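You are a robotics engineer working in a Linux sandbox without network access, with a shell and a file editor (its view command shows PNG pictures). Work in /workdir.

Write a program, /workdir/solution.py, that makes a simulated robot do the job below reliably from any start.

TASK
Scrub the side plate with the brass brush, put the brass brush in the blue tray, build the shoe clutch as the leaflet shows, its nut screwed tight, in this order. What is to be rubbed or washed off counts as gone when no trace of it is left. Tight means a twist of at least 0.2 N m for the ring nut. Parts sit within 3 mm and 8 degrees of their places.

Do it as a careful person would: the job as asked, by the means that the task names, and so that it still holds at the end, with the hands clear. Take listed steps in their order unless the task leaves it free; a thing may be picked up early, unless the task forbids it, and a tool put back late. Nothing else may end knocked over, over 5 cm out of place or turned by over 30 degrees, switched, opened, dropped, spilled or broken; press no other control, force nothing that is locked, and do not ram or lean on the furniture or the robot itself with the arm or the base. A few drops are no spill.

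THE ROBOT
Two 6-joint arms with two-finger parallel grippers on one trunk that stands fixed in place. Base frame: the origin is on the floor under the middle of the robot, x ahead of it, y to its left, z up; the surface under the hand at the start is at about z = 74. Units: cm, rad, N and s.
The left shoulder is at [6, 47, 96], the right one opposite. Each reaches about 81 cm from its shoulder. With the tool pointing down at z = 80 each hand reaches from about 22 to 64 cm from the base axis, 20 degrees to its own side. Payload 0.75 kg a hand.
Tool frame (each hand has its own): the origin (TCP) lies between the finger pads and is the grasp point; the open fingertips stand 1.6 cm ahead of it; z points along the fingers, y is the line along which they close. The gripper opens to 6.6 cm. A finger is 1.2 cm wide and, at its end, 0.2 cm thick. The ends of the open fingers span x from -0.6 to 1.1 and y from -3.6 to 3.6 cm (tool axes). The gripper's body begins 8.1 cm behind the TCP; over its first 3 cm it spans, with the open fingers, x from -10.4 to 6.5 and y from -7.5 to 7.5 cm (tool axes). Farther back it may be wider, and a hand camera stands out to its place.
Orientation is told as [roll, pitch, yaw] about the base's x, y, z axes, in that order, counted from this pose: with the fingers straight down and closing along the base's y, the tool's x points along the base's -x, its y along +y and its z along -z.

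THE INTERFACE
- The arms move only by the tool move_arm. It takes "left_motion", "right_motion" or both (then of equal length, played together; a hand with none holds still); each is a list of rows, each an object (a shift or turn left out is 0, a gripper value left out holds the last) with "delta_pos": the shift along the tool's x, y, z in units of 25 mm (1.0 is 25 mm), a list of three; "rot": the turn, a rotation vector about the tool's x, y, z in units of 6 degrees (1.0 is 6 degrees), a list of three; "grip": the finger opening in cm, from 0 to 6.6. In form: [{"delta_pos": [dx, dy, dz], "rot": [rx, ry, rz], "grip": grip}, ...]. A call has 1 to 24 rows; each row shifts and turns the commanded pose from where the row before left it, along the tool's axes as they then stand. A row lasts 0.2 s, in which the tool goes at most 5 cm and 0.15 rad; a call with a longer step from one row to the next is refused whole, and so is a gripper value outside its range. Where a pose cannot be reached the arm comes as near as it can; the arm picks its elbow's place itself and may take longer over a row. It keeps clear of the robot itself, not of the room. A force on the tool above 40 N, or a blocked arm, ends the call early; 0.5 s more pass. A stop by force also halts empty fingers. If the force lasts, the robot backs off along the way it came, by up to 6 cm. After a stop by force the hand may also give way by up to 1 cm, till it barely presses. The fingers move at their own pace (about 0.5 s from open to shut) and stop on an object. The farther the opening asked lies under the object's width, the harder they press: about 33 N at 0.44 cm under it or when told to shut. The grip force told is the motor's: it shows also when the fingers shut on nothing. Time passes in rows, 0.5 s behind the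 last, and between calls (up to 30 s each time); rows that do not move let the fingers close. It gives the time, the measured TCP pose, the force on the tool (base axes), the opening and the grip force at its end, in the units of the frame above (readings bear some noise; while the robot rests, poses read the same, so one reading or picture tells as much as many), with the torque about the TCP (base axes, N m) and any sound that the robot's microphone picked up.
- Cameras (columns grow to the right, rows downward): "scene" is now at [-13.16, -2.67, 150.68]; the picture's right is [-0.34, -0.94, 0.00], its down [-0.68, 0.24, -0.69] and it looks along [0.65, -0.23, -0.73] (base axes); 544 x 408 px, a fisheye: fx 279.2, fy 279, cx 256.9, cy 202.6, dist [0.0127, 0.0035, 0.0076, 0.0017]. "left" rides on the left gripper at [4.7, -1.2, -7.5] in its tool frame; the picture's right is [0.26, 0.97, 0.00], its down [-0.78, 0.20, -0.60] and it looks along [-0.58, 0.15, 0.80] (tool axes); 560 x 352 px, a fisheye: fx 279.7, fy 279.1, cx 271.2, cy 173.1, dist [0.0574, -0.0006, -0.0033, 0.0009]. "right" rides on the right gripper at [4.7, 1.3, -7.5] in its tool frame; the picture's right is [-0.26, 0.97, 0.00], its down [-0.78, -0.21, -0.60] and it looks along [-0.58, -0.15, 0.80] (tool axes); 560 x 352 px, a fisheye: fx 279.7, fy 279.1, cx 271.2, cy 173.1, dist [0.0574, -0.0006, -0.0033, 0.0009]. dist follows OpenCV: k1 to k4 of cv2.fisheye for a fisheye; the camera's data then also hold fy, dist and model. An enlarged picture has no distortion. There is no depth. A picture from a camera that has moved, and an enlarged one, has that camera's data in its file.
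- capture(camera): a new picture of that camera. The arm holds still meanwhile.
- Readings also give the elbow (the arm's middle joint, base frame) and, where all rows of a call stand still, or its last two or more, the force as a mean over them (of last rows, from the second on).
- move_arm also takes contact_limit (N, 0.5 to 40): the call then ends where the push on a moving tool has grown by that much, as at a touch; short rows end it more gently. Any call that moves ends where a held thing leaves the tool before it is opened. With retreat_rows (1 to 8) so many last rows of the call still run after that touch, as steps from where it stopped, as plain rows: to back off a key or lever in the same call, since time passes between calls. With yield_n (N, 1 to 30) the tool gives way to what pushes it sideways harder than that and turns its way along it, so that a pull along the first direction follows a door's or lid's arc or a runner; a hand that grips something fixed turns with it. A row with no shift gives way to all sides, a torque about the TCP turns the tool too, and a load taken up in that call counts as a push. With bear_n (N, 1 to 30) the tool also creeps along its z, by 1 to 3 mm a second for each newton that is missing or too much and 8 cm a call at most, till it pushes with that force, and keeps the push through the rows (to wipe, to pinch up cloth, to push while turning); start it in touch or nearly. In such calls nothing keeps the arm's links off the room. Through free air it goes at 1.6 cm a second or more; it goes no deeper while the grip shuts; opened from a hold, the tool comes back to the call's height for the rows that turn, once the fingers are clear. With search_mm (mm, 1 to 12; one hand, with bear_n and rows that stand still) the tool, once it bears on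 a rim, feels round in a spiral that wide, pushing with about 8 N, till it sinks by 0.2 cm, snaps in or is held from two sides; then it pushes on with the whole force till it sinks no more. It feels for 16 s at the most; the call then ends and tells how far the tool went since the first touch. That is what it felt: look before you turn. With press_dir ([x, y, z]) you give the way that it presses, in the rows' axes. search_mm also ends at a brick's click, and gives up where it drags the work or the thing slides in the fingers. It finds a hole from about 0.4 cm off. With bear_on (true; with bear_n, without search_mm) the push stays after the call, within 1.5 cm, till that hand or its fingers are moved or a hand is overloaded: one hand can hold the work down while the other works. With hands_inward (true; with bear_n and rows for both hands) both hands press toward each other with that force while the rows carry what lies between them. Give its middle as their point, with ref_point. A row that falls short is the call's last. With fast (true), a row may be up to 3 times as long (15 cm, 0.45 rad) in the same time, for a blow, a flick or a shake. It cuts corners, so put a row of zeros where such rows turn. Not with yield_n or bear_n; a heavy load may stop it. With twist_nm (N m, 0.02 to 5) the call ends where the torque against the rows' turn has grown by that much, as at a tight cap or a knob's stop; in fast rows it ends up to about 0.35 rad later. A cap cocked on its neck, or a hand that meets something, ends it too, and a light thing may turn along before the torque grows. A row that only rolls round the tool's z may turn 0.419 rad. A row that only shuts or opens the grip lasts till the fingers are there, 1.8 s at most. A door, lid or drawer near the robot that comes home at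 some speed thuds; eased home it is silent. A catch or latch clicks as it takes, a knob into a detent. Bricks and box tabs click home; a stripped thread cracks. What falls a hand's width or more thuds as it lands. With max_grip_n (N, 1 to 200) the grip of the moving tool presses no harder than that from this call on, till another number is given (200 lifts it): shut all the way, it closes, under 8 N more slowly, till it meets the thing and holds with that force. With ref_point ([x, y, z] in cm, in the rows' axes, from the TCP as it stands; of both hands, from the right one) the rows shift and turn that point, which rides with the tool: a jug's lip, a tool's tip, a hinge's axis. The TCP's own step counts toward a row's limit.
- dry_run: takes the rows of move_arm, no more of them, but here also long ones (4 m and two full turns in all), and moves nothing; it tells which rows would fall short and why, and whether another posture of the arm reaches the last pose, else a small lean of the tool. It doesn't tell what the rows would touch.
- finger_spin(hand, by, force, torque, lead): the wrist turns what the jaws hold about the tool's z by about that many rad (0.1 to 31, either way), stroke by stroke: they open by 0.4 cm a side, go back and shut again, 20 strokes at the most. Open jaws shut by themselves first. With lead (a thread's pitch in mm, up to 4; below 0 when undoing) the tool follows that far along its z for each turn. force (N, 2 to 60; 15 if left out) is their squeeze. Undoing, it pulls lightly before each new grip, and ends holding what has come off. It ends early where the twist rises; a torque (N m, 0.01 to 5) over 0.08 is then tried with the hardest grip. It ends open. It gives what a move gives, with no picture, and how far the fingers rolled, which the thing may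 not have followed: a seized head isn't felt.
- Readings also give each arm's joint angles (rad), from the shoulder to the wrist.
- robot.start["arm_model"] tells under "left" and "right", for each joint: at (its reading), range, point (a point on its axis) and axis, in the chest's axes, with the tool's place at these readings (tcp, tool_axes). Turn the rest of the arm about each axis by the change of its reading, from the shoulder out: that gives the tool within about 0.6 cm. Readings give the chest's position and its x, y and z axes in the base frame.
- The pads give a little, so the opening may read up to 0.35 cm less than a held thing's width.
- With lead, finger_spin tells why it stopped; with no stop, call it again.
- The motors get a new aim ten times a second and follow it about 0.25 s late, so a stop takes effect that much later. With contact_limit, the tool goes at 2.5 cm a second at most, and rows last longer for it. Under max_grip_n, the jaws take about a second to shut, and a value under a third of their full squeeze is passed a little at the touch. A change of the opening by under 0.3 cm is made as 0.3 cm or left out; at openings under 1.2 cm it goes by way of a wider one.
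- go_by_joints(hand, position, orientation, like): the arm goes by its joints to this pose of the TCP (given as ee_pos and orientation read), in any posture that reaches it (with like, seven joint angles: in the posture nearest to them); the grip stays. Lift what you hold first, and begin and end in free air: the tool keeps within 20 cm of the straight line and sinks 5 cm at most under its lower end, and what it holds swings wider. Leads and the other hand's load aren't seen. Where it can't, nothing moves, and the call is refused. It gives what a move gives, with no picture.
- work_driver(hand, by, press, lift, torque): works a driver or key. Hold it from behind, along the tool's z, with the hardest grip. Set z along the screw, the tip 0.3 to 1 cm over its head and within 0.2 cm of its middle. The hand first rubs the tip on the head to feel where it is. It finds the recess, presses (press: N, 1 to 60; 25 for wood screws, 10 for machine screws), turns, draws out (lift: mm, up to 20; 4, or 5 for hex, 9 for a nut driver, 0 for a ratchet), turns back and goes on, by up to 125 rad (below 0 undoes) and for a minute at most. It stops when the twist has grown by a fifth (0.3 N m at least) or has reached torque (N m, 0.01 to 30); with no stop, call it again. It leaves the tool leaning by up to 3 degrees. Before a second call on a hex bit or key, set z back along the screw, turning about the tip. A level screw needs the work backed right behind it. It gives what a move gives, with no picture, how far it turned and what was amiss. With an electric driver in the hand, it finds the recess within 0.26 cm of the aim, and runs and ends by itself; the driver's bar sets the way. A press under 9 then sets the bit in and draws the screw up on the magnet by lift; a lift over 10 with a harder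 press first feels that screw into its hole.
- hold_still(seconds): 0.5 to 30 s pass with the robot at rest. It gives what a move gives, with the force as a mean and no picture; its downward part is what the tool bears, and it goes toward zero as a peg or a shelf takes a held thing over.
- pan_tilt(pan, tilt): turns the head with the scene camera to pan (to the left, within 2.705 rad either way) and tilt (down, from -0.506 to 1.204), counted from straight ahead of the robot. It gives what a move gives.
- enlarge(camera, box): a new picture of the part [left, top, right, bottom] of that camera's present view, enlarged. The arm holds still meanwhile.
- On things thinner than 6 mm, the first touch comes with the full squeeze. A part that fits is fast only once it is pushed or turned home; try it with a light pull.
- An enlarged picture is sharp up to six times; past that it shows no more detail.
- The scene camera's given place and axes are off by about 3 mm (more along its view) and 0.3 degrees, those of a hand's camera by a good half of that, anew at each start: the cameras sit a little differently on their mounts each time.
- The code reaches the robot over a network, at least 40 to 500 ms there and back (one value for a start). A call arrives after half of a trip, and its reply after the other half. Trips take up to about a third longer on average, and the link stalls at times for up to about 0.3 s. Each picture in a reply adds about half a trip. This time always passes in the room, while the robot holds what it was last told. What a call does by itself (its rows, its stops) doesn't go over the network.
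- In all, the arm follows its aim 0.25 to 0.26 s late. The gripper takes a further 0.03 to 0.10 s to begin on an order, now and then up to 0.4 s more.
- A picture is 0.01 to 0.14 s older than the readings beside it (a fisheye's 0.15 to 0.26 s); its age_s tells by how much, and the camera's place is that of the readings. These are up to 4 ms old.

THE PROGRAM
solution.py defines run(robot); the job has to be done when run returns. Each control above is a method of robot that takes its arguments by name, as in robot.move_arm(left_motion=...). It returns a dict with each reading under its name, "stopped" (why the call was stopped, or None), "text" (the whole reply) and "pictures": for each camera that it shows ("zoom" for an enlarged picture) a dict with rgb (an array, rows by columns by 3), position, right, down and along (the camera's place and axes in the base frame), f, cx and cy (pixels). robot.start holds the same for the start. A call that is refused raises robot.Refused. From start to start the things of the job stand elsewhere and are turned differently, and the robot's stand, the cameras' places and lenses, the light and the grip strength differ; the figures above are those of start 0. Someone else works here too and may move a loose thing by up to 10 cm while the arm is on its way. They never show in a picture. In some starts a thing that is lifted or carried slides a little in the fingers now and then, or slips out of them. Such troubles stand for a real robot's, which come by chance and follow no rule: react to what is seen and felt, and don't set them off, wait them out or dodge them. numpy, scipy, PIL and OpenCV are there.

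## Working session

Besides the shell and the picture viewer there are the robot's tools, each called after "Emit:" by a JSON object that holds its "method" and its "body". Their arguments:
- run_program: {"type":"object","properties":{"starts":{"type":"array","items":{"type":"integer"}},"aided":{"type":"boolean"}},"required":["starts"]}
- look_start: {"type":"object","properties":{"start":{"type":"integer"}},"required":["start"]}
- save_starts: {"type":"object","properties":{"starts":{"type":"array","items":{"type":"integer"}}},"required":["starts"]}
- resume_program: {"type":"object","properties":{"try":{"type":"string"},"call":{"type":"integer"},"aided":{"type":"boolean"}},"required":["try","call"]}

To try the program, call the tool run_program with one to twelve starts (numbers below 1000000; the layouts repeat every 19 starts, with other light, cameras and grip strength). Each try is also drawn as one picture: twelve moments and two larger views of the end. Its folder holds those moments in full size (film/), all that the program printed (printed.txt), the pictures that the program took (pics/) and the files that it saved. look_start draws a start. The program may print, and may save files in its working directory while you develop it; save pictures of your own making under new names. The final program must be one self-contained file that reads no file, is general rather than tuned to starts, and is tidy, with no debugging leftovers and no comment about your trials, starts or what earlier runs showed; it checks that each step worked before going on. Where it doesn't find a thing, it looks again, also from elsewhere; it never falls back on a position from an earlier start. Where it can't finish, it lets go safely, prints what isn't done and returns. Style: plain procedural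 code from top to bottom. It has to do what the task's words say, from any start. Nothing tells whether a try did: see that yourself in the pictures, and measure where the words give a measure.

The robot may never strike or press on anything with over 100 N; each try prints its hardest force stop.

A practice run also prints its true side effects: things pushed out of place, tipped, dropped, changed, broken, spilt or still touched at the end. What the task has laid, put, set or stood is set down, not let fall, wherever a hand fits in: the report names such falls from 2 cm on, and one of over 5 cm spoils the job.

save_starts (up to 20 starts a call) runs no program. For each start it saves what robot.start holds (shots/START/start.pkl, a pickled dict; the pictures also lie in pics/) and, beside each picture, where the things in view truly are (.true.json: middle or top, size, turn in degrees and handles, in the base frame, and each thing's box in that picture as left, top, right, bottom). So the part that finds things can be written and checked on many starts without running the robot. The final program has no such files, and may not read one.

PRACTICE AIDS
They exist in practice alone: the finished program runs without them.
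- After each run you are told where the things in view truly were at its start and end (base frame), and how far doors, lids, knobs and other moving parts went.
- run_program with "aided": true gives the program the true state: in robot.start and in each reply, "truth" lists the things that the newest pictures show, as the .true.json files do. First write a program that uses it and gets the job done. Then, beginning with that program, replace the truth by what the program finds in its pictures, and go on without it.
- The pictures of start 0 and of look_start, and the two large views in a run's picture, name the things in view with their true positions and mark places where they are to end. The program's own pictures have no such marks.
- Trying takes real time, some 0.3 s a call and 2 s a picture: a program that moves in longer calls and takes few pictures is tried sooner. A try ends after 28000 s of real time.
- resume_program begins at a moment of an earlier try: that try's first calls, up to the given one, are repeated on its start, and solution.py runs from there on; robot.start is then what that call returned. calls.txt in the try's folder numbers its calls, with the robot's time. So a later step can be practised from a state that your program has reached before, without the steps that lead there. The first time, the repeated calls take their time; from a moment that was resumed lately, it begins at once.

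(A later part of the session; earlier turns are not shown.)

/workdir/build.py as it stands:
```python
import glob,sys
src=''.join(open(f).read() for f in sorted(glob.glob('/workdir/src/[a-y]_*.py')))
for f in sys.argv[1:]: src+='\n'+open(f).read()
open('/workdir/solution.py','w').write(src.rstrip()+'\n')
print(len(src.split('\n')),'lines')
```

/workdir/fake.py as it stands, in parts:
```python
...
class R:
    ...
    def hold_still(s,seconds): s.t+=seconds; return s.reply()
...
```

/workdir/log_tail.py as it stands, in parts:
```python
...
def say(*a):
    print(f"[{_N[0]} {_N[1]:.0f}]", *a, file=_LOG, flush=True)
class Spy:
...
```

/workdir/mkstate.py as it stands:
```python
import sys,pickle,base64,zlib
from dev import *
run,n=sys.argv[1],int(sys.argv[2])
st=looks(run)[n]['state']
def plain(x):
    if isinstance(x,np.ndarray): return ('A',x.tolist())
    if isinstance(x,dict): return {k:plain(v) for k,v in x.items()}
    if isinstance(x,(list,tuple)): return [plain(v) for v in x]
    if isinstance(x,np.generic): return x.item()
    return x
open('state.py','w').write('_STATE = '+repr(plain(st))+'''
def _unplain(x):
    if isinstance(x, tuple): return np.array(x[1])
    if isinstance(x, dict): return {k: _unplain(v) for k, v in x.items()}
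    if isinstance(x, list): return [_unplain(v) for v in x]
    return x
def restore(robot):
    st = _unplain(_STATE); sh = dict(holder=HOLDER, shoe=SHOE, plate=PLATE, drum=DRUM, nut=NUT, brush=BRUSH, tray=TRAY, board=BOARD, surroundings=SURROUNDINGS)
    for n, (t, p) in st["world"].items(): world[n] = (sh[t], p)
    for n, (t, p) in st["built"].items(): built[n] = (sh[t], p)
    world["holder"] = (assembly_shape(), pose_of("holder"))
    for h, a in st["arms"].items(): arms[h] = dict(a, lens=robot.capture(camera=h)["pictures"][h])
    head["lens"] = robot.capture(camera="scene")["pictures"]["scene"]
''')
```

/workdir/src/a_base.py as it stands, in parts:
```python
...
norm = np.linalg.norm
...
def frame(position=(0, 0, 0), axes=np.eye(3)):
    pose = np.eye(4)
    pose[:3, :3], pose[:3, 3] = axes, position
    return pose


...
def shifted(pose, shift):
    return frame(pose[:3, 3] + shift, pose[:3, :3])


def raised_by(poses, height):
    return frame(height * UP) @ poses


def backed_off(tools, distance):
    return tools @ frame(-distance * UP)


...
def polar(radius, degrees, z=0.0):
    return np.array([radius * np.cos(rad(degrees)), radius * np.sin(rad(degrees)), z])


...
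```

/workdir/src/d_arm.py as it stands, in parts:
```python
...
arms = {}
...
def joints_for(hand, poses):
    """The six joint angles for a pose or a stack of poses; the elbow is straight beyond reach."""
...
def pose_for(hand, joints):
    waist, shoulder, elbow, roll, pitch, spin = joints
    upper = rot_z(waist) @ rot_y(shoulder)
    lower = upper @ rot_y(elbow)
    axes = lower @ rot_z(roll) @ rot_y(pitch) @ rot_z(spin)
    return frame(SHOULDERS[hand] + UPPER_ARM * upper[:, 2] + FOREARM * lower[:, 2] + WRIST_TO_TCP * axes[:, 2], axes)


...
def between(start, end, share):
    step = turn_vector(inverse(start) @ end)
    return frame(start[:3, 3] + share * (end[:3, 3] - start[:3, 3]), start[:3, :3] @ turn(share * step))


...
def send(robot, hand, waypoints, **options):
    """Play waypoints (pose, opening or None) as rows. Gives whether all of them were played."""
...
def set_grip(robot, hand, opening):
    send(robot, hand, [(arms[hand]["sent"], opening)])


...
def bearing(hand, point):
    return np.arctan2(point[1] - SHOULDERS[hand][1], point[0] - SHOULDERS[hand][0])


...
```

```bash
cd /workdir; grep -E "^\[19[0-3] " runs/011_start34/log.txt | cut -c1-200; sed -n '299,304p' runs/011_start34/calls.txt; python3 mkstate.py 011_start34 191
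cat > exp6.py <<'E'
def run(robot):
    robot = Spy(robot); restore(robot)
    hand = "right"; arm = arms[hand]
    def note(tag):
        r = robot.last; F, M = np.array(r[hand + "_contact_force"]), np.array(r[hand + "_torque"])
        q = joints_for(hand, arm["read"]); lag = 1000 * (q - joints_for(hand, arm["sent"]))
        say("REC", tag, "F", F, f"|{norm(F):.0f}| M", M, "lag", lag.round(), "q", q, "p", arm["read"][:3, 3], "w", arm["width"], arm["stop"][:40])
    set_grip(robot, hand, 0); note("shut"); home = arm["sent"].copy(); low = arm["read"].copy()
    def back():
        send(robot, hand, [(between(arm["sent"], home, s), None) for s in np.linspace(0.1, 1, 10)]); note("back")
    for k in range(16):
        if not send(robot, hand, [(raised_by(arm["sent"], 0.4), None)]): note("step stop"); break
        note(f"step{k}")
    robot.hold_still(seconds=3); note("held")
    back()
    for pace in (0.12, 0.25, 0.5):
        for part in range(int(np.ceil(6 / pace / 24))):
            s = arm["sent"]; ok = send(robot, hand, [(raised_by(s, pace * k), None) for k in range(1, 1 + min(24, int(6 / pace)))]); note(f"pace{pace}")
            if not ok: break
        back()
    for name, dq in (("both up", [0, -4, -2, 0, 0, 0]), ("both up fast", [0, -8, -4, 0, 0, 0]), ("shoulder only", [0, -4, 0, 0, 0, 0]), ("elbow only", [0, 0, -6, 0, 0, 0])):
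        q = joints_for(hand, arm["sent"]); n = 12 if "fast" in name else 24; R = arm["sent"][:3, :3]; ways = []
        for k in range(1, n + 1):
            P = pose_for(hand, q + k * np.array(dq) / 1000); w = backed_off(P, 20)[:3, 3]; ways.append((frame(w + 20 * R[:, 2], R), None))
        send(robot, hand, ways); note(name); back()
    for k in range(14):
        if not send(robot, hand, [(raised_by(arm["sent"], 0.4), None)]): break
    note("up again"); inward = -polar(1, np.degrees(bearing(hand, arm["read"][:3, 3])))
    for pace, n in ((0.1, 24), (0.2, 15), (0.4, 10), (0.8, 6)):
        s = arm["sent"]; send(robot, hand, [(shifted(s, pace * k * inward), None) for k in range(1, n + 1)]); note(f"inward {pace}")
    for pace, n in ((0.5, 8), (1.0, 4), (2, 3)):
        s = arm["sent"]; send(robot, hand, [(raised_by(s, pace * k), None) for k in range(1, n + 1)]); note(f"near up {pace}")
    say("END")
E
python3 build.py log_tail.py state.py exp6.py
```

```text
[190 228]   move r 1 to [61.53 -5.45 79.75] by [0.39 0.02 0.12] err [-0.02 -0.12 -0.04] dq -1* -2 7 9 -1* -2 F [-12.  -5.   7.] w5.50 e0.92 tz-0.30 g0.1 
[191 228]     fit drum q0.69 d [-0.01 -0.11  0.  ] r [-0.  -0.1  0.2] 1
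[191 228]     hand r off [0.   0.   0.37] twist [0. 0. 0.] band [ 6. 30. 16.  8. 12.  8.]
[193 233]   ! move_arm stopped in row 9 (right hand): the force on the tool passed its limit at 40 N (the readings are from after the stop); the commanded pose is now the measured one 
[193 233]   move r 8 to [61.51 -5.56 83.68] by [0. 0. 4.] err [-0.67 -0.58 -4.  ] dq -3 57* 9* 37 -2 -69 F [-0. -1. -0.] w3.92 e0.95 tz0.09 g32.7 STOP
[193 233] take FAILED the right arm did not get through: stopped in row 9 (right hand): the force on the tool passed its limit at 40 N (the readings are from after the stop); the commanded pose is now
[193 233] fit_drum FAILED the right arm did not get through: stopped in row 9 (right hand): the force on the tool passed its limit at 40 N (the readings are from after the stop); the commanded pose is
[193 233] FAILED STEP drum Failed('the right arm did not get through: stopped in row 9 (right hand): the force on the tool passed its limit at 40 N (the readings are from after the stop); the commande
[193 233] free_hand left
[193 233] free_hand right
299 227.4 s enlarge
300 228.5 s move_arm
301 228.6 s enlarge
302 230.2 s move_arm
303 232.7 s move_arm
304 235.1 s move_arm
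2138 lines
```

Emit:
{"method": "resume_program", "body": {"try": "011_start34", "call": 301, "aided": true}}

```text
start 34: the program ran to its end; ended at 332 s after 54 calls; force stops 7, the hardest at 40 N; side effects: sc drum is still touched; picture: runs/013_start34/film.png
truly, at the start (base frame, cm): brass brush middle [41.5, 7.8, 76.8], turned -90.0 degrees; side plate middle [43.0, 27.6, 76.7], turned -90.0 degrees; tin top [58.1, 35.2, 75.6], turned -90.0 degrees; clutch shoe middle [52.6, -0.5, 75.9], turned -38.0 degrees; clutch shoe middle [50.1, -9.8, 75.9], turned 109.0 degrees; clutch shoe middle [40.0, -12.8, 75.9], turned -71.0 degrees; clutch drum middle [62.5, -6.2, 77.6], turned -90.0 degrees; ring nut middle [56.2, 28.5, 75.8], turned 108.0 degrees; blue tray middle [58.1, 35.2, 76.1], turned -90.0 degrees; shoe clutch board middle [52.8, 13.0, 75.4], turned -90.0 degrees; drive plate on its holder middle [58.3, 13.0, 80.1], turned -90.0 degrees; orange washing basket middle [70.9, 54.0, 78.2], turned -92.0 degrees; blue work shirt middle [73.2, 54.8, 78.8], its own corners (two of the hem, then the upper outer ends) [[72.7, 64.2, 74.8], [75.0, 53.7, 74.6], [60.4, 63.2, 75.6], [79.4, 61.5, 74.5]], the middle of its top edge [69.5, 43.8, 74.8], 12% lying open
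truly, at the end (base frame, cm): brass brush middle [37.8, 8.6, 76.3], turned -89.0 degrees; side plate middle [42.7, 27.5, 76.9], turned 151.0 degrees; tin top [58.1, 35.2, 75.6], turned -90.0 degrees; clutch shoe middle [52.5, -0.5, 75.9], turned -38.0 degrees; clutch shoe middle [46.9, -9.3, 75.9], turned 87.0 degrees; clutch shoe middle [40.0, -12.8, 75.9], turned -71.0 degrees; clutch drum middle [50.9, -14.9, 91.2], turned -87.0 degrees; ring nut middle [56.2, 28.5, 75.8], turned 108.0 degrees; drive plate on its holder middle [58.3, 13.0, 80.1], turned -90.0 degrees; shoe clutch board middle [52.8, 13.0, 75.4], turned -90.0 degrees; blue tray middle [58.1, 35.2, 76.1], turned -90.0 degrees; shoe clutch leaflet middle [83.9, 10.2, 87.3], turned -88.0 degrees
```

```bash
cd /workdir; grep -E "REC" runs/013_start34/log.txt | sed -E 's/^\[[0-9]+ [0-9]+\] REC //' | cut -c1-190
```

```text
shut F [-7.5 -3.1  5.7] |10| M [-0.41 -0.13 -0.27] lag [ 3. -6.  5. -0.  2.  6.] q [ 0.51  1.24  0.91  1.5   0.46 -1.85] p [61.52 -5.58 79.33] w 3.92 
step0 F [-5.5 -3.4  2.3] |7| M [ 0.02 -0.21 -0.26] lag [ 4.  3.  2.  9.  2. -4.] q [ 0.51  1.24  0.91  1.5   0.46 -1.85] p [61.51 -5.58 79.32] w 3.92 
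step1 F [ 2.5  2.9 -3.5] |5| M [ 0.12 -0.23 -0.15] lag [ 4. 11. -2.  8. -0. -6.] q [ 0.51  1.24  0.91  1.49  0.46 -1.84] p [61.5  -5.59 79.31] w 3.92 
step2 F [ 8.9  5.7 -7.8] |13| M [ 0.12 -0.24 -0.11] lag [ 3. 20. -7.  5.  3. -6.] q [ 0.51  1.23  0.91  1.47  0.46 -1.83] p [61.47 -5.62 79.3 ] w 3.92 
step3 F [ 13.6   8.6 -12.2] |20| M [ 0.01 -0.18 -0.14] lag [  3.  26.  -6.   8.   2. -14.] q [ 0.51  1.23  0.91  1.47  0.46 -1.82] p [61.39 -5.68 79.26] w 3.92 
step4 F [ 14.7   7.4 -12. ] |20| M [ 0.22 -0.13  0.12] lag [  4.  30.  -3.   7.   0. -17.] q [ 0.51  1.23  0.92  1.45  0.46 -1.81] p [61.26 -5.75 79.25] w 3.92 
step5 F [ 14.5   9.  -14.2] |22| M [ 0.2  -0.11  0.09] lag [  4.  33.   2.  11.  -0. -23.] q [ 0.51  1.22  0.93  1.44  0.46 -1.8 ] p [61.14 -5.83 79.26] w 3.92 
step6 F [ 16.8   9.2 -17. ] |26| M [ 0.11 -0.07  0.02] lag [  3.  38.   3.   8.   0. -16.] q [ 0.51  1.22  0.93  1.43  0.46 -1.78] p [61.06 -5.9  79.3 ] w 3.92 
step7 F [ 18.1  10.7 -18.1] |28| M [ 0.13 -0.01 -0.07] lag [  3.  42.   4.   7.   0. -10.] q [ 0.51  1.21  0.93  1.41  0.46 -1.76] p [60.97 -5.94 79.33] w 3.92 
step8 F [ 17.8   9.7 -19.5] |28| M [ 0.03 -0.08 -0.12] lag [  4.  48.   5.  10.  -2. -17.] q [ 0.51  1.21  0.94  1.4   0.46 -1.76] p [60.93 -5.98 79.34] w 3.92 
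step9 F [ 22.9  14.4 -23.5] |36| M [ 0.12 -0.2  -0.13] lag [  4.  55.   3.  14.  -3. -22.] q [ 0.51  1.21  0.94  1.4   0.46 -1.75] p [60.91 -6.   79.36] w 3.92 
step10 F [ 23.3  13.8 -25.8] |37| M [-0.02 -0.28 -0.31] lag [  3.  61.   3.  11.  -2. -23.] q [ 0.51  1.21  0.94  1.38  0.46 -1.73] p [60.85 -6.07 79.33] w 3.92 
step stop F [-1.  -0.2 -0.3] |1| M [-0.12 -0.02  0.03] lag [0. 0. 0. 0. 0. 0.] q [ 0.51  1.21  0.94  1.38  0.46 -1.75] p [60.85 -6.12 79.31] w 3.92 stopped in row 1 (right hand): the force
held F [-2.8 -2.4  0.4] |4| M [ 0.04 -0.21 -0.05] lag [0. 0. 0. 0. 0. 0.] q [ 0.51  1.21  0.94  1.38  0.46 -1.75] p [60.85 -6.12 79.31] w 3.92 stopped in row 1 (right hand): the force
back F [-12.1  -7.4   6.7] |16| M [-0.2   0.    0.04] lag [  3.  -9.   8. -19.   2.  21.] q [ 0.51  1.23  0.92  1.48  0.46 -1.84] p [61.46 -5.69 79.29] w 3.92 
pace0.12 F [ 15.1   9.1 -16.7] |24| M [-0.03 -0.15 -0.27] lag [  2.  43.  -9. -17.   1.  12.] q [ 0.51  1.22  0.92  1.4   0.46 -1.75] p [61.21 -5.9  79.31] w 3.92 
pace0.12 F [-0.6 -0.7  0.3] |1| M [-0.09 -0.06  0.04] lag [0. 0. 0. 0. 0. 0.] q [ 0.51  1.21  0.93  1.36  0.46 -1.72] p [61.03 -6.13 79.3 ] w 3.92 stopped in row 16 (right hand): the forc
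back F [-11.9  -6.4   5.5] |15| M [-0.24 -0.05  0.05] lag [  2. -10.  10. -15.  -3.  19.] q [ 0.51  1.23  0.92  1.49  0.45 -1.84] p [61.55 -5.79 79.31] w 3.92 
pace0.25 F [1.3 0.4 0.1] |1| M [-0.11 -0.02  0.06] lag [0. 0. 0. 0. 0. 0.] q [ 0.51  1.21  0.93  1.38  0.45 -1.75] p [61.09 -6.2  79.33] w 3.92 stopped in row 18 (right hand): the forc
back F [-12.2  -7.2   6.5] |16| M [-0.36 -0.09 -0.25] lag [  2.  -7.   3. -26.  -5.  32.] q [ 0.51  1.23  0.91  1.48  0.45 -1.83] p [61.66 -5.78 79.28] w 3.92 
pace0.5 F [ 0.7 -0.1 -0.1] |1| M [-0.11  0.    0.06] lag [0. 0. 0. 0. 0. 0.] q [ 0.51  1.22  0.92  1.36  0.46 -1.72] p [61.17 -6.17 79.32] w 3.92 stopped in row 10 (right hand): the forc
back F [-12.3  -8.    6.5] |16| M [-0.12  0.19  0.33] lag [  1.  -9.   8. -18.  -1.  22.] q [ 0.51  1.23  0.92  1.49  0.45 -1.84] p [61.6  -5.84 79.28] w 3.9 
both up F [0.7 1.2 0. ] |1| M [-0.09 -0.03  0.12] lag [0. 0. 0. 0. 0. 0.] q [ 0.51  1.23  0.87  1.24  0.48 -1.58] p [61.53 -6.01 79.44] w 3.9 stopped in row 24 (right hand): the forc
back F [ 0.8 -0.2  0.8] |1| M [-0.1   0.16  0.3 ] lag [  2.  -5.   0. -16.  -5.  24.] q [ 0.51  1.24  0.91  1.49  0.45 -1.84] p [61.75 -5.75 79.34] w 3.9 
both up fast F [ 0.7  0.2 -0.2] |1| M [-0.12 -0.01  0.13] lag [0. 0. 0. 0. 0. 0.] q [ 0.51  1.23  0.87  1.24  0.48 -1.58] p [61.56 -6.06 79.43] w 3.9 stopped in row 12 (right hand): the forc
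back F [-2.6 -1.3  2.7] |4| M [-0.4  -0.06 -0.19] lag [  1.  -5.  -1. -25.  -3.  32.] q [ 0.51  1.24  0.91  1.48  0.45 -1.83] p [61.74 -5.76 79.34] w 3.9 
shoulder only F [ 0.3 -0.1 -0.8] |1| M [-0.08  0.    0.13] lag [0. 0. 0. 0. 0. 0.] q [ 0.51  1.22  0.91  1.34  0.46 -1.7 ] p [61.26 -6.17 79.29] w 3.9 stopped in row 24 (right hand): the for
back F [-4.6 -2.8  3.2] |6| M [-0.37  0.01 -0.22] lag [  1.  -4.   0. -12.  -6.  22.] q [ 0.51  1.24  0.91  1.49  0.45 -1.84] p [61.81 -5.81 79.3 ] w 3.9 
elbow only F [-13.9  -5.8  -1.7] |15| M [-0.02 -0.12 -0.37] lag [  1.  11.   9. -10.  -2.  16.] q [ 0.51  1.25  0.77  1.22  0.48 -1.53] p [63.23 -4.92 81.69] w 3.9 
back F [ 7.6  3.5 -1.6] |9| M [-0.14  0.12  0.24] lag [  0.   4. -14. -13.   4.  20.] q [ 0.51  1.25  0.89  1.49  0.46 -1.84] p [61.88 -5.63 79.29] w 3.9 
up again F [ 9.5  4.6 -7.9] |13| M [ 0.07 -0.38 -0.03] lag [  0.  82.  -1.   8.  -7. -42.] q [ 0.51  1.21  0.94  1.34  0.46 -1.71] p [60.89 -6.35 79.24] w 3.9 
inward 0.1 F [ 14.    9.  -10.4] |20| M [-0.09 -0.3   0.23] lag [  4.  88. -15. -22.  -2.  -8.] q [ 0.51  1.13  1.08  1.47  0.46 -1.86] p [58.91 -7.48 79.39] w 3.9 
inward 0.2 F [ 13.    9.  -11.1] |19| M [-0.28 -0.37 -0.06] lag [  5.  86.  -9.  -8. -11. -20.] q [ 0.5   1.05  1.27  1.66  0.46 -2.07] p [56.51 -9.36 79.51] w 3.9 
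inward 0.4 F [ 12.9   6.3 -11.6] |18| M [-0.28 -0.27 -0.07] lag [  2.  87.  -5.   0. -12. -21.] q [ 0.49  0.95  1.47  1.85  0.48 -2.29] p [ 53.33 -11.91  79.68] w 3.9 
inward 0.8 F [ 10.4   6.  -14.4] |19| M [-0.31 -0.11 -0.1 ] lag [  1.  90.  -6.  -4. -13.  -7.] q [ 0.47  0.85  1.69  2.01  0.54 -2.48] p [ 49.44 -14.85  79.88] w 3.9 
near up 0.5 F [  8.8   3.1 -15.9] |18| M [0.26 0.04 0.07] lag [  1.  97.   5.  11.  -7. -18.] q [ 0.47  0.76  1.7   1.86  0.51 -2.31] p [ 49.46 -14.8   83.33] w 3.9 
near up 1.0 F [  1.9   1.2 -14.3] |14| M [0.26 0.16 0.09] lag [  2.  95.  17.   8.  -6. -17.] q [ 0.47  0.67  1.69  1.67  0.49 -2.08] p [ 49.42 -14.72  87.01] w 3.9 
near up 2 F [  3.7   1.6 -14.1] |15| M [-0.1  -0.08 -0.35] lag [  3.  94.  20.   7. -15. -13.] q [ 0.47  0.56  1.63  1.34  0.49 -1.71] p [ 50.01 -14.5   92.87] w 3.9 
```

```bash
cd /workdir; tail -22 runs/013_start34/log.txt | cut -c1-260; tail -22 runs/013_start34/calls.txt
```

```text
[24 269] REC pace0.5 F [ 0.7 -0.1 -0.1] |1| M [-0.11  0.    0.06] lag [0. 0. 0. 0. 0. 0.] q [ 0.51  1.22  0.92  1.36  0.46 -1.72] p [61.17 -6.17 79.32] w 3.92 stopped in row 10 (right hand): the forc
[25 271] REC back F [-12.3  -8.    6.5] |16| M [-0.12  0.19  0.33] lag [  1.  -9.   8. -18.  -1.  22.] q [ 0.51  1.23  0.92  1.49  0.45 -1.84] p [61.6  -5.84 79.28] w 3.9 
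[26 277]   ! move_arm stopped in row 24 (right hand): the force on the tool passed its limit at 40 N (the readings are from after the stop); the commanded pose is now the measured one 
[26 277] REC both up F [0.7 1.2 0. ] |1| M [-0.09 -0.03  0.12] lag [0. 0. 0. 0. 0. 0.] q [ 0.51  1.23  0.87  1.24  0.48 -1.58] p [61.53 -6.01 79.44] w 3.9 stopped in row 24 (right hand): the forc
[27 280] REC back F [ 0.8 -0.2  0.8] |1| M [-0.1   0.16  0.3 ] lag [  2.  -5.   0. -16.  -5.  24.] q [ 0.51  1.24  0.91  1.49  0.45 -1.84] p [61.75 -5.75 79.34] w 3.9 
[28 283]   ! move_arm stopped in row 12 (right hand): the force on the tool passed its limit at 40 N (the readings are from after the stop); the commanded pose is now the measured one 
[28 283] REC both up fast F [ 0.7  0.2 -0.2] |1| M [-0.12 -0.01  0.13] lag [0. 0. 0. 0. 0. 0.] q [ 0.51  1.23  0.87  1.24  0.48 -1.58] p [61.56 -6.06 79.43] w 3.9 stopped in row 12 (right hand): the forc
[29 286] REC back F [-2.6 -1.3  2.7] |4| M [-0.4  -0.06 -0.19] lag [  1.  -5.  -1. -25.  -3.  32.] q [ 0.51  1.24  0.91  1.48  0.45 -1.83] p [61.74 -5.76 79.34] w 3.9 
[30 291]   ! move_arm stopped in row 24 (right hand): the force on the tool passed its limit at 40 N (the readings are from after the stop); the commanded pose is now the measured one 
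[30 291] REC shoulder only F [ 0.3 -0.1 -0.8] |1| M [-0.08  0.    0.13] lag [0. 0. 0. 0. 0. 0.] q [ 0.51  1.22  0.91  1.34  0.46 -1.7 ] p [61.26 -6.17 79.29] w 3.9 stopped in row 24 (right hand): the forc
[31 294] REC back F [-4.6 -2.8  3.2] |6| M [-0.37  0.01 -0.22] lag [  1.  -4.   0. -12.  -6.  22.] q [ 0.51  1.24  0.91  1.49  0.45 -1.84] p [61.81 -5.81 79.3 ] w 3.9 
[32 299] REC elbow only F [-13.9  -5.8  -1.7] |15| M [-0.02 -0.12 -0.37] lag [  1.  11.   9. -10.  -2.  16.] q [ 0.51  1.25  0.77  1.22  0.48 -1.53] p [63.23 -4.92 81.69] w 3.9 
[33 302] REC back F [ 7.6  3.5 -1.6] |9| M [-0.14  0.12  0.24] lag [  0.   4. -14. -13.   4.  20.] q [ 0.51  1.25  0.89  1.49  0.46 -1.84] p [61.88 -5.63 79.29] w 3.9 
[47 314] REC up again F [ 9.5  4.6 -7.9] |13| M [ 0.07 -0.38 -0.03] lag [  0.  82.  -1.   8.  -7. -42.] q [ 0.51  1.21  0.94  1.34  0.46 -1.71] p [60.89 -6.35 79.24] w 3.9 
[48 319] REC inward 0.1 F [ 14.    9.  -10.4] |20| M [-0.09 -0.3   0.23] lag [  4.  88. -15. -22.  -2.  -8.] q [ 0.51  1.13  1.08  1.47  0.46 -1.86] p [58.91 -7.48 79.39] w 3.9 
[49 323] REC inward 0.2 F [ 13.    9.  -11.1] |19| M [-0.28 -0.37 -0.06] lag [  5.  86.  -9.  -8. -11. -20.] q [ 0.5   1.05  1.27  1.66  0.46 -2.07] p [56.51 -9.36 79.51] w 3.9 
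[50 326] REC inward 0.4 F [ 12.9   6.3 -11.6] |18| M [-0.28 -0.27 -0.07] lag [  2.  87.  -5.   0. -12. -21.] q [ 0.49  0.95  1.47  1.85  0.48 -2.29] p [ 53.33 -11.91  79.68] w 3.9 
[51 327] REC inward 0.8 F [ 10.4   6.  -14.4] |19| M [-0.31 -0.11 -0.1 ] lag [  1.  90.  -6.  -4. -13.  -7.] q [ 0.47  0.85  1.69  2.01  0.54 -2.48] p [ 49.44 -14.85  79.88] w 3.9 
[52 330] REC near up 0.5 F [  8.8   3.1 -15.9] |18| M [0.26 0.04 0.07] lag [  1.  97.   5.  11.  -7. -18.] q [ 0.47  0.76  1.7   1.86  0.51 -2.31] p [ 49.46 -14.8   83.33] w 3.9 
[53 331] REC near up 1.0 F [  1.9   1.2 -14.3] |14| M [0.26 0.16 0.09] lag [  2.  95.  17.   8.  -6. -17.] q [ 0.47  0.67  1.69  1.67  0.49 -2.08] p [ 49.42 -14.72  87.01] w 3.9 
[54 332] REC near up 2 F [  3.7   1.6 -14.1] |15| M [-0.1  -0.08 -0.35] lag [  3.  94.  20.   7. -15. -13.] q [ 0.47  0.56  1.63  1.34  0.49 -1.71] p [ 50.01 -14.5   92.87] w 3.9 
[54 332] END
334 301.6 s move_arm
335 302.4 s move_arm
336 303.2 s move_arm
337 304.1 s move_arm
338 304.9 s move_arm
339 305.7 s move_arm
340 306.5 s move_arm
341 307.3 s move_arm
342 308.2 s move_arm
343 309.0 s move_arm
344 309.9 s move_arm
345 310.7 s move_arm
346 311.6 s move_arm
347 312.9 s move_arm
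348 313.7 s move_arm
349 319.3 s move_arm
350 322.9 s move_arm
351 325.5 s move_arm
352 327.4 s move_arm
353 329.6 s move_arm
354 331.0 s move_arm
355 332.3 s move_arm
```

```bash
cd /workdir; for s in 19 20 22 23 24 25 26 30 33 34 36 37; do grep -B7 "FAILED STEP.*not where" runs/011_start$s/log.txt | grep -E "fit |FAILED STEP|move" | sed -E "s/dq [-0-9* ]*F/F/" | awk -v s=$s '{a[NR]=$0} /FAILED STEP/{print s, substr(a[NR-2],1,90); print s, substr(a[NR-1],1,90); print s, substr($0,1,100)}'; done
```

```text
20 [78 141]     fit holder q0.39 d [-0.07 -0.5   0.55] r [-1.6 -0.2 -0.4] 3
20 [78 141]     fit holder q0.39 d [-0.07 -0.5   0.55] r [ 4.4 -0.2 -0.4] 21
20 [78 141] FAILED STEP plate Failed('the holder is not where it was seen')
20 [115 187]     fit holder q0.29 d [-0.02 -0.46  0.42] r [-1.6 -0.4 -0.5] 3
20 [115 187]     fit holder q0.29 d [ 0.04 -0.39  0.57] r [ 4.3  1.8 -1.4] 21
20 [115 187] FAILED STEP plate Failed('the holder is not where it was seen')
20 [153 242]     fit holder q0.41 d [-0.1  -0.47  0.21] r [-1.3  0.1 -0.1] 3
20 [153 242]     fit holder q0.41 d [-0.1  -0.48  0.23] r [ 4.6 -0.4 -0.1] 21
20 [153 242] FAILED STEP plate Failed('the holder is not where it was seen')
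23 [189 238]     fit nut q0.25 d [-1.76 -0.06  2.42] r [-0.1  3.4  0. ] 3
23 [189 238]     fit nut q0.41 d [-2.24 -0.08  3.06] r [-5.9 -9.2  0.4] 21
23 [189 238] FAILED STEP nut Failed('the nut is not where it was seen')
23 [399 560]     fit holder q0.33 d [ 0.34 -1.05  0.78] r [ 0.  -0.8  0.2] 3
23 [399 560]     fit holder q0.31 d [ 0.4  -1.16  0.89] r [ 5.3  4.3 -0.5] 21
23 [399 560] FAILED STEP nut 0.12 Failed('the holder is not where it was seen')
23 [413 580]     fit holder q0.27 d [ 0.02 -0.92  0.61] r [-2.8 -1.7  0. ] 3
23 [413 580]     fit holder q0.35 d [ 0.67 -1.82  0.83] r [5.2 0.1 1.2] 21
23 [413 580] FAILED STEP nut 0.04 Failed('the holder is not where it was seen')
24 [212 377]     fit nut q0.13 d [ 0.46 -0.07  1.81] r [-1.9 -3.8  0. ] 3
24 [212 377]     fit nut q0.23 d [ 0.98 -2.61  3.09] r [13.6 -5.6 -0.1] 21
24 [212 377] FAILED STEP nut Failed('the nut is not where it was seen')
26 [307 472]     fit holder q0.41 d [-0.33 -0.81 -1.12] r [-3.4 -0.3  0.4] 3
26 [307 472]     fit holder q0.36 d [-0.58 -0.86 -0.89] r [6.6 1.1 0.9] 21
26 [307 472] FAILED STEP nut 0.12 Failed('the holder is not where it was seen')
33 [97 236]     fit holder q0.41 d [-0.68  0.73  0.1 ] r [-0.8 -0.   2.5] 3
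33 [97 236]     fit holder q0.41 d [-0.68  0.72  0.09] r [-0.7 -6.1  2.6] 21
33 [97 236] FAILED STEP plate Failed('the holder is not where it was seen')
33 [131 293]     fit holder q0.17 d [1.03 0.98 0.26] r [-0.1 -2.4  1.2] 3
33 [131 293]     fit holder q0.18 d [-3.35 -0.39 -0.76] r [ 3.7 -8.6 -1.2] 21
33 [131 293] FAILED STEP plate Failed('the holder is not where it was seen')
34 [89 120]     fit plate q0.15 d [-0.26  0.84 -0.52] r [ 0.1 -2.6 -0.3] 1
34 [89 120]     fit plate q0.15 d [-1.    0.14 -0.71] r [ 1.4  0.5 -1.4] 21
34 [89 120] FAILED STEP plate Failed('the plate is not where it was seen')
34 [161 197]     fit holder q0.40 d [-0.1   1.34  0.45] r [1.1 0.5 0.9] 3
34 [161 197]     fit holder q0.41 d [-0.09  1.34  0.43] r [-4.9  1.5  1. ] 21
34 [161 197] FAILED STEP plate Failed('the holder is not where it was seen')
34 [215 259]     fit drum q0.37 d [-0.19  0.25  0.18] r [-0.6  0.3  0. ] 1
34 [215 259]     fit drum q0.43 d [-0.16  0.32  0.12] r [-6.5  1.9 -6. ] 21
34 [215 259] FAILED STEP drum Failed('the drum is not where it was seen')
36 [156 178]     fit drum q0.39 d [-0.01  0.17 -0.03] r [ 0.3  0.1 -0. ] 1
36 [156 178]     fit drum q0.40 d [-0.5   0.43  0.02] r [-5.  -4.4 -0.1] 21
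36 [156 178] FAILED STEP drum Failed('the drum is not where it was seen')
36 [217 240]     fit drum q0.32 d [-0.44 -0.06  0.01] r [-0.4  0.1 -0. ] 3
36 [217 240]     fit drum q0.34 d [-1.   -0.56 -0.23] r [-2.4 -5.7  0.1] 21
36 [217 240] FAILED STEP drum Failed('the drum is not where it was seen')
```

```bash
cd /workdir && wc -l src/*.py && cat src/a_base.py src/b_shapes.py
```

```text
  105 src/a_base.py
  164 src/b_shapes.py
  169 src/c_vision.py
  242 src/d_arm.py
  335 src/e_survey.py
  313 src/f_plan.py
  272 src/g_hands.py
  113 src/h_scrub.py
  238 src/i_build.py
   57 src/y_main.py
 2008 total
"""Scrub the side plate, put the brush in its tray and build the shoe clutch.

Parts are found by fitting the edges of their shapes to enlarged pictures. The hand cameras also
tell where the soft arms truly are, so every grasp and every fit is steered by sight.
Lengths are in cm; poses are 4 x 4 matrices in the base frame unless their name says otherwise.
"""
import contextlib
import itertools

import cv2
import numpy as np
from scipy.spatial.transform import Rotation

TABLE_Z = 74.0
BOARD_Z = TABLE_Z + 1.2
HANDS = ("left", "right")
UP = np.array([0.0, 0.0, 1.0])
TOOL_DOWN = np.diag([-1.0, 1.0, -1.0])
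rad = np.radians
norm = np.linalg.norm


class Failed(Exception):
    """A step did not work; the message tells what was seen or felt."""


# ---------------------------------------------------------------- geometry

def turn(vector):
    return cv2.Rodrigues(np.asarray(vector, float))[0]


def turn_vector(matrix):
    return Rotation.from_matrix(matrix[:3, :3]).as_rotvec()


def rot_x(angle):
    return turn([angle, 0, 0])


def rot_y(angle):
    return turn([0, angle, 0])


def rot_z(angle):
    return turn([0, 0, angle])


def frame(position=(0, 0, 0), axes=np.eye(3)):
    pose = np.eye(4)
    pose[:3, :3], pose[:3, 3] = axes, position
    return pose


def inverse(pose):
    return frame(-pose[:3, :3].T @ pose[:3, 3], pose[:3, :3].T)


def apply(pose, points):
    return np.asarray(points, float) @ pose[:3, :3].T + pose[:3, 3]


def shifted(pose, shift):
    return frame(pose[:3, 3] + shift, pose[:3, :3])


def raised_by(poses, height):
    return frame(height * UP) @ poses


def backed_off(tools, distance):
    return tools @ frame(-distance * UP)


def turned_about(pose, point, vector):
    rotation = turn(vector)
    return frame(point + rotation @ (pose[:3, 3] - point), rotation @ pose[:3, :3])


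def yaw_of(pose):
    return np.arctan2(pose[1, 0], pose[0, 0])


def lean_of(pose):
    return np.arccos(np.clip(pose[2, 2], -1, 1))


def wrap(angle, period=2 * np.pi):
    return (angle + period / 2) % period - period / 2


def unit(vector):
    return vector / max(norm(vector), 1e-9)


def polar(radius, degrees, z=0.0):
    return np.array([radius * np.cos(rad(degrees)), radius * np.sin(rad(degrees)), z])


def turn_between(a, b):
    """The shortest rotation vector that takes the unit vector a to b."""
    axis = np.cross(a, b)
    return unit(axis) * np.arctan2(norm(axis), a @ b)


# ---------------------------------------------------------------- the shapes of the things
# An edge is a table of points with their tangents. A solid is an upright ring sector
# (x, y, inner radius, outer radius, first angle, last angle, bottom, top) or a box (low, high).

def arc(centre, radius, first=0, last=360, step=0.2):
    count = max(10, int(radius * rad(last - first) / step))
    a = rad(first + (last - first) * (np.arange(count) + 0.5) / count)
    ring = np.c_[np.cos(a), np.sin(a), 0 * a]
    return np.c_[np.asarray(centre) + radius * ring, np.cross(UP, ring)]


def line(start, end, step=0.2):
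    start, end = np.asarray(start, float), np.asarray(end, float)
    count = max(2, int(norm(end - start) / step))
    along = (np.arange(count)[:, None] + 0.5) / count
    return np.c_[start + along * (end - start), np.tile(unit(end - start), (count, 1))]


def rectangle(x0, x1, y0, y1, z, step=0.4):
    corners = [(x0, y0, z), (x1, y0, z), (x1, y1, z), (x0, y1, z)]
    return np.vstack([line(corners[i - 1], corners[i], step) for i in range(4)])


def rod(centre, radius, bottom, top):
    return (centre[0], centre[1], 0.0, radius, -180, 180, bottom, top)


def shape(name, edges, middle, radius, rings=(), boxes=(), rods=(), period=None):
    """rods are solids whose outlines count as edges; period is the turn that looks the same."""
    rings, skin = list(rings) + list(rods), [np.zeros((0, 6))]
    for x, y, inner, outer, first, last, bottom, top in rings:
        skin += [arc((x, y, z), r, first, last, 0.8) for r in (inner, outer) if r
                 for z in np.linspace(bottom, top, 2 + (top - bottom > 1))]
    skin = [np.vstack(skin)[:, :3]] + [list(itertools.product(*zip(*box))) for box in boxes]
    return dict(name=name, edges=np.vstack(edges), middle=np.array(middle, float), radius=radius, rings=rings,
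                boxes=list(boxes), rods=list(rods), period=period, skin=np.vstack(skin))


PIN_CIRCLE, PIN_TOP, DISC_TOP, SHAFT_TOP = 3.5, 5.6, 3.3, 9.8
SHOE_HEIGHT, NUT_HEIGHT, DRUM_HEIGHT = 1.5, 1.2, 4.8
O = np.zeros(3)


def holder_shape():
    edges = [rectangle(-6.94, 6.94, -6.94, 6.94, 1.34, 0.7), arc(DISC_TOP * UP, 4.89, step=0.3),
             arc(3.0 * UP, 4.89, step=0.6), arc(3.4 * UP, 1.29), arc(8.04 * UP, 0.84),
             arc(SHAFT_TOP * UP, 0.5)]
    rods = [rod(O, 0.843, 3.4, 8.0), rod(O, 0.585, 8.2, 9.7)]
    for place in (0, 120, 240):
        for angle, radius, top, tip, bevel in ((0, 0.393, PIN_TOP, 0.267, 0.2), (72, 0.288, 4.6, 0.192, 0.15)):
            foot = polar(PIN_CIRCLE, place + angle)
            edges += [arc(foot + top * UP, tip), arc(foot + DISC_TOP * UP, radius)]
            rods.append(rod(foot, radius, DISC_TOP, top - bevel))
    return shape("holder", edges, (0, 0, 4), 8.0, [rod(O, 4.89, 3.0, DISC_TOP), rod(O, 1.8, 1.4, 3.0)],
                 [((-6.94, -6.94, -1), (6.94, 6.94, 1.34))], rods)


def shoe_shape():
    top, inner, outer = SHOE_HEIGHT, 2.443, 4.602
    edges = [arc(1.4 * UP, 4.895, 8, 88), arc(0.1 * UP, 4.895, 8, 88, 0.4), arc(O, outer, -15, 8, 0.4)]
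    for z in (0, top):
        edges += [arc(z * UP, inner, -15, 90, 0.15), arc(polar(PIN_CIRCLE, 0, z), 0.424, step=0.13),
                  arc(polar(PIN_CIRCLE, 72, z), 0.345, step=0.13)]
        edges += [line(polar(inner, a, z), polar(outer, a, z), 0.15) for a in (-15.08, 90)]
    edges += [arc(top * UP, outer, -15, 90)]
    edges += [line(polar(r, a), polar(r, a, top), 0.15) for r in (inner, outer) for a in (-15.08, 90)]
    return shape("shoe", edges, polar(3.3, 38, top / 2), 3.8,
                 [(0, 0, inner, outer, -15.08, 90, 0, top), (0, 0, 4.5, 4.895, 8, 88, 0.1, 1.4)])


def plate_shape():
    edges = [arc(0.2 * UP, 4.8, step=0.25), arc(O, 4.8, step=0.5), arc(0.2 * UP, 1.87, step=0.15), arc(O, 1.87, step=0.3)]
    edges += [arc(polar(PIN_CIRCLE, a, 0.2), 0.43, step=0.1) for a in (0, 120, 240)]
    rings = [(0, 0, inner, outer, -180, 180, 0, 0.2) for inner, outer in ((1.87, 3.8), (3.2, 4.8))]
    return shape("plate", edges, (0, 0, 0.1), 5.0, rings, period=rad(120))


def drum_shape():
    edges = [arc(2.69 * UP, 5.4, step=0.3), arc(O, 5.4, step=0.3), arc(DRUM_HEIGHT * UP, 0.864, step=0.1)]
    return shape("drum", edges, (0, 0, 2.8), 6.0, rods=[rod(O, 5.4, 0, 2.69), rod(O, 2.0, 2.69, DRUM_HEIGHT)], period=0)


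def nut_shape():
    edges = [arc(z * UP, r, step=0.1) for z in (0, NUT_HEIGHT) for r in (1.405, 0.631)]
    return shape("nut", edges, (0, 0, NUT_HEIGHT / 2), 1.9, rods=[rod(O, 1.405, 0, NUT_HEIGHT)], period=0)


def brush_shape():
    outline = [(-8.5, 0.31), (-7, 0.68), (-4, 0.8), (-0.5, 0.6), (1.5, 0.49), (4.2, 0.62), (8.5, 0.66)]
    edges, boxes = [], [((-7.35, -0.73, 2.0), (-0.6, 0.73, 3.13)), ((4.6, -0.5, 0), (8.1, 0.5, 1.33))]
    for (x0, w0), (x1, w1) in zip(outline, outline[1:]):
        boxes.append(((x0, -min(w0, w1), 1.33), (x1, min(w0, w1), 2.03)))
        for side, z in itertools.product((-1, 1), (1.33,) if -8 < x0 < -1 else (1.33, 2.03)):
            edges.append(line((x0, side * w0, z), (x1, side * w1, z), 0.2))
    for x, width, bottom, top in ((-8.5, 0.31, 1.33, 2.03), (8.5, 0.66, 1.33, 2.03), (-7.42, 0.72, 2.2, 2.95), (-0.56, 0.72, 2.2, 2.95)):
        edges += [line((x, side * width, bottom), (x, side * width, top), 0.12) for side in (-1, 1)]
        edges += [line((x, -width, z), (x, width, z), 0.12) for z in ((bottom, top) if top < 2.5 else (3.13,))]
    edges += [line((-7.1, y, 3.13), (-0.9, y, 3.13), 0.3) for y in (-0.73, 0.73)]
    return shape("brush", edges, (0, 0, 1.9), 9.0, boxes=boxes)


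def tray_shape():
    edges = [rectangle(-10.2, 10.2, -3.35, 3.35, z) for z in (0.1, 1.75)] + [rectangle(-9.95, 9.95, -3.1, 3.1, 0.45)]
    boxes = [((-10.2, -3.35, 0), (10.2, 3.35, 0.4))]
    boxes += [((x, -3.35, 0), (x + 0.25, 3.35, 1.75)) for x in (-10.2, 9.95)]
    boxes += [((-10.2, y, 0), (10.2, y + 0.25, 1.75)) for y in (-3.35, 3.1)]
    return shape("tray", edges, (0, 0, 0.9), 11.0, boxes=boxes, period=np.pi)


def board_shape():
    """The board with its brush rest and the plate's posts, on the table."""
    posts = [rod(PLATE_STAND + polar(PIN_CIRCLE, a), 0.7, -1, PLATE_STAND[2]) for a in (-90, 30, 150)]
    boxes = [((-16, -26, -9), (16, 26, 0)), ((-22.5, -70, -9), (60, 70, -1.2)), ((-12.2, 2.5, 0), (-8.8, 4.5, 1.33))]
    return shape("board", [rectangle(-16, 16, -26, 26, 0, 1.0)], O, 99.0, posts, boxes)


def surroundings_shape():
    """Where the leaflet stands behind the board and the basket to its left."""
    return shape("surroundings", [line(O, UP)], O, 99.0, boxes=[((19.5, -70, -2), (60, 70, 27)), ((3, 27.5, -2), (60, 70, 12))])


def finger_shape(opening):
    """The outlines of the finger ends as the hand camera sees them, in the tool's frame."""
    edges = []
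    for side in (-1, 1):
        ends = [(-0.205, 0.02, 1.66), (0.757, 0.02, 1.66), (-1.5, 0.37, -2), (0.757, 0.29, 1.66), (1.51, 1.82, -2)]
        a, b, c, d, e = (np.array(ends) + [0, opening / 2, 0]) * [1, side, 1]
        edges += [line(a, b, 0.06)[1:-1], line(a, c, 0.15)[1:], line(d, e, 0.15)[1:]]
    return shape("fingers", edges, UP, 5.0)


def hand_shape(opening):
    """A gripper as an obstacle, in its tool's frame."""
    half = opening / 2
    spans = [(-0.7, 1.1, half + 0.9, 0, 1.66), (-1.8, 1.7, half + 2.1, -3, 0), (-3, 2.5, half + 2.9, -6.3, -3),
             (-3.2, 3, 6.3, -8.1, -6.3), (-3, 3, 7.5, -11, -8.1), (-10.4, 6.5, 2.6, -13, -6.9), (-3.5, 3.5, 4, -22, -11)]
    return shape("hand", [line(O, UP)], -8 * UP, 16.0, boxes=[((x0, -y, z0), (x1, y, z1)) for x0, x1, y, z0, z1 in spans])


HOLES = {"shoe": [polar(PIN_CIRCLE, 0), polar(PIN_CIRCLE, 72)], "plate": [polar(PIN_CIRCLE, a) for a in (0, 120, 240)],
         "drum": [O], "nut": [O]}
PLATE_STAND = np.array([-9.8, 14.6, 1.4])
HOLDER, SHOE, PLATE, DRUM, NUT = holder_shape(), shoe_shape(), plate_shape(), drum_shape(), nut_shape()
BRUSH, TRAY, BOARD, SURROUNDINGS = brush_shape(), tray_shape(), board_shape(), surroundings_shape()


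def clearance(thing, points):
    """The distance of points (in the thing's own frame) from its surface; below zero inside."""
    x, y, z = points[..., 0], points[..., 1], points[..., 2]
    nearest = np.full(x.shape, np.inf)
    for cx, cy, inner, outer, first, last, bottom, top in thing["rings"]:
        r = np.hypot(x - cx, y - cy)
        gap = np.maximum(r - outer, np.maximum(bottom - z, z - top))
        if inner:
            gap = np.maximum(gap, inner - r)
        if last - first < 360:
            beyond = np.abs(wrap(np.arctan2(y - cy, x - cx) - rad(first + last) / 2)) - rad(last - first) / 2
            gap = np.maximum(gap, r * np.sin(np.minimum(beyond, np.pi / 2)))
        nearest = np.minimum(nearest, gap)
    for low, high in thing["boxes"]:
        nearest = np.minimum(nearest, np.maximum(low - points, points - high).max(-1))
    return nearest
```

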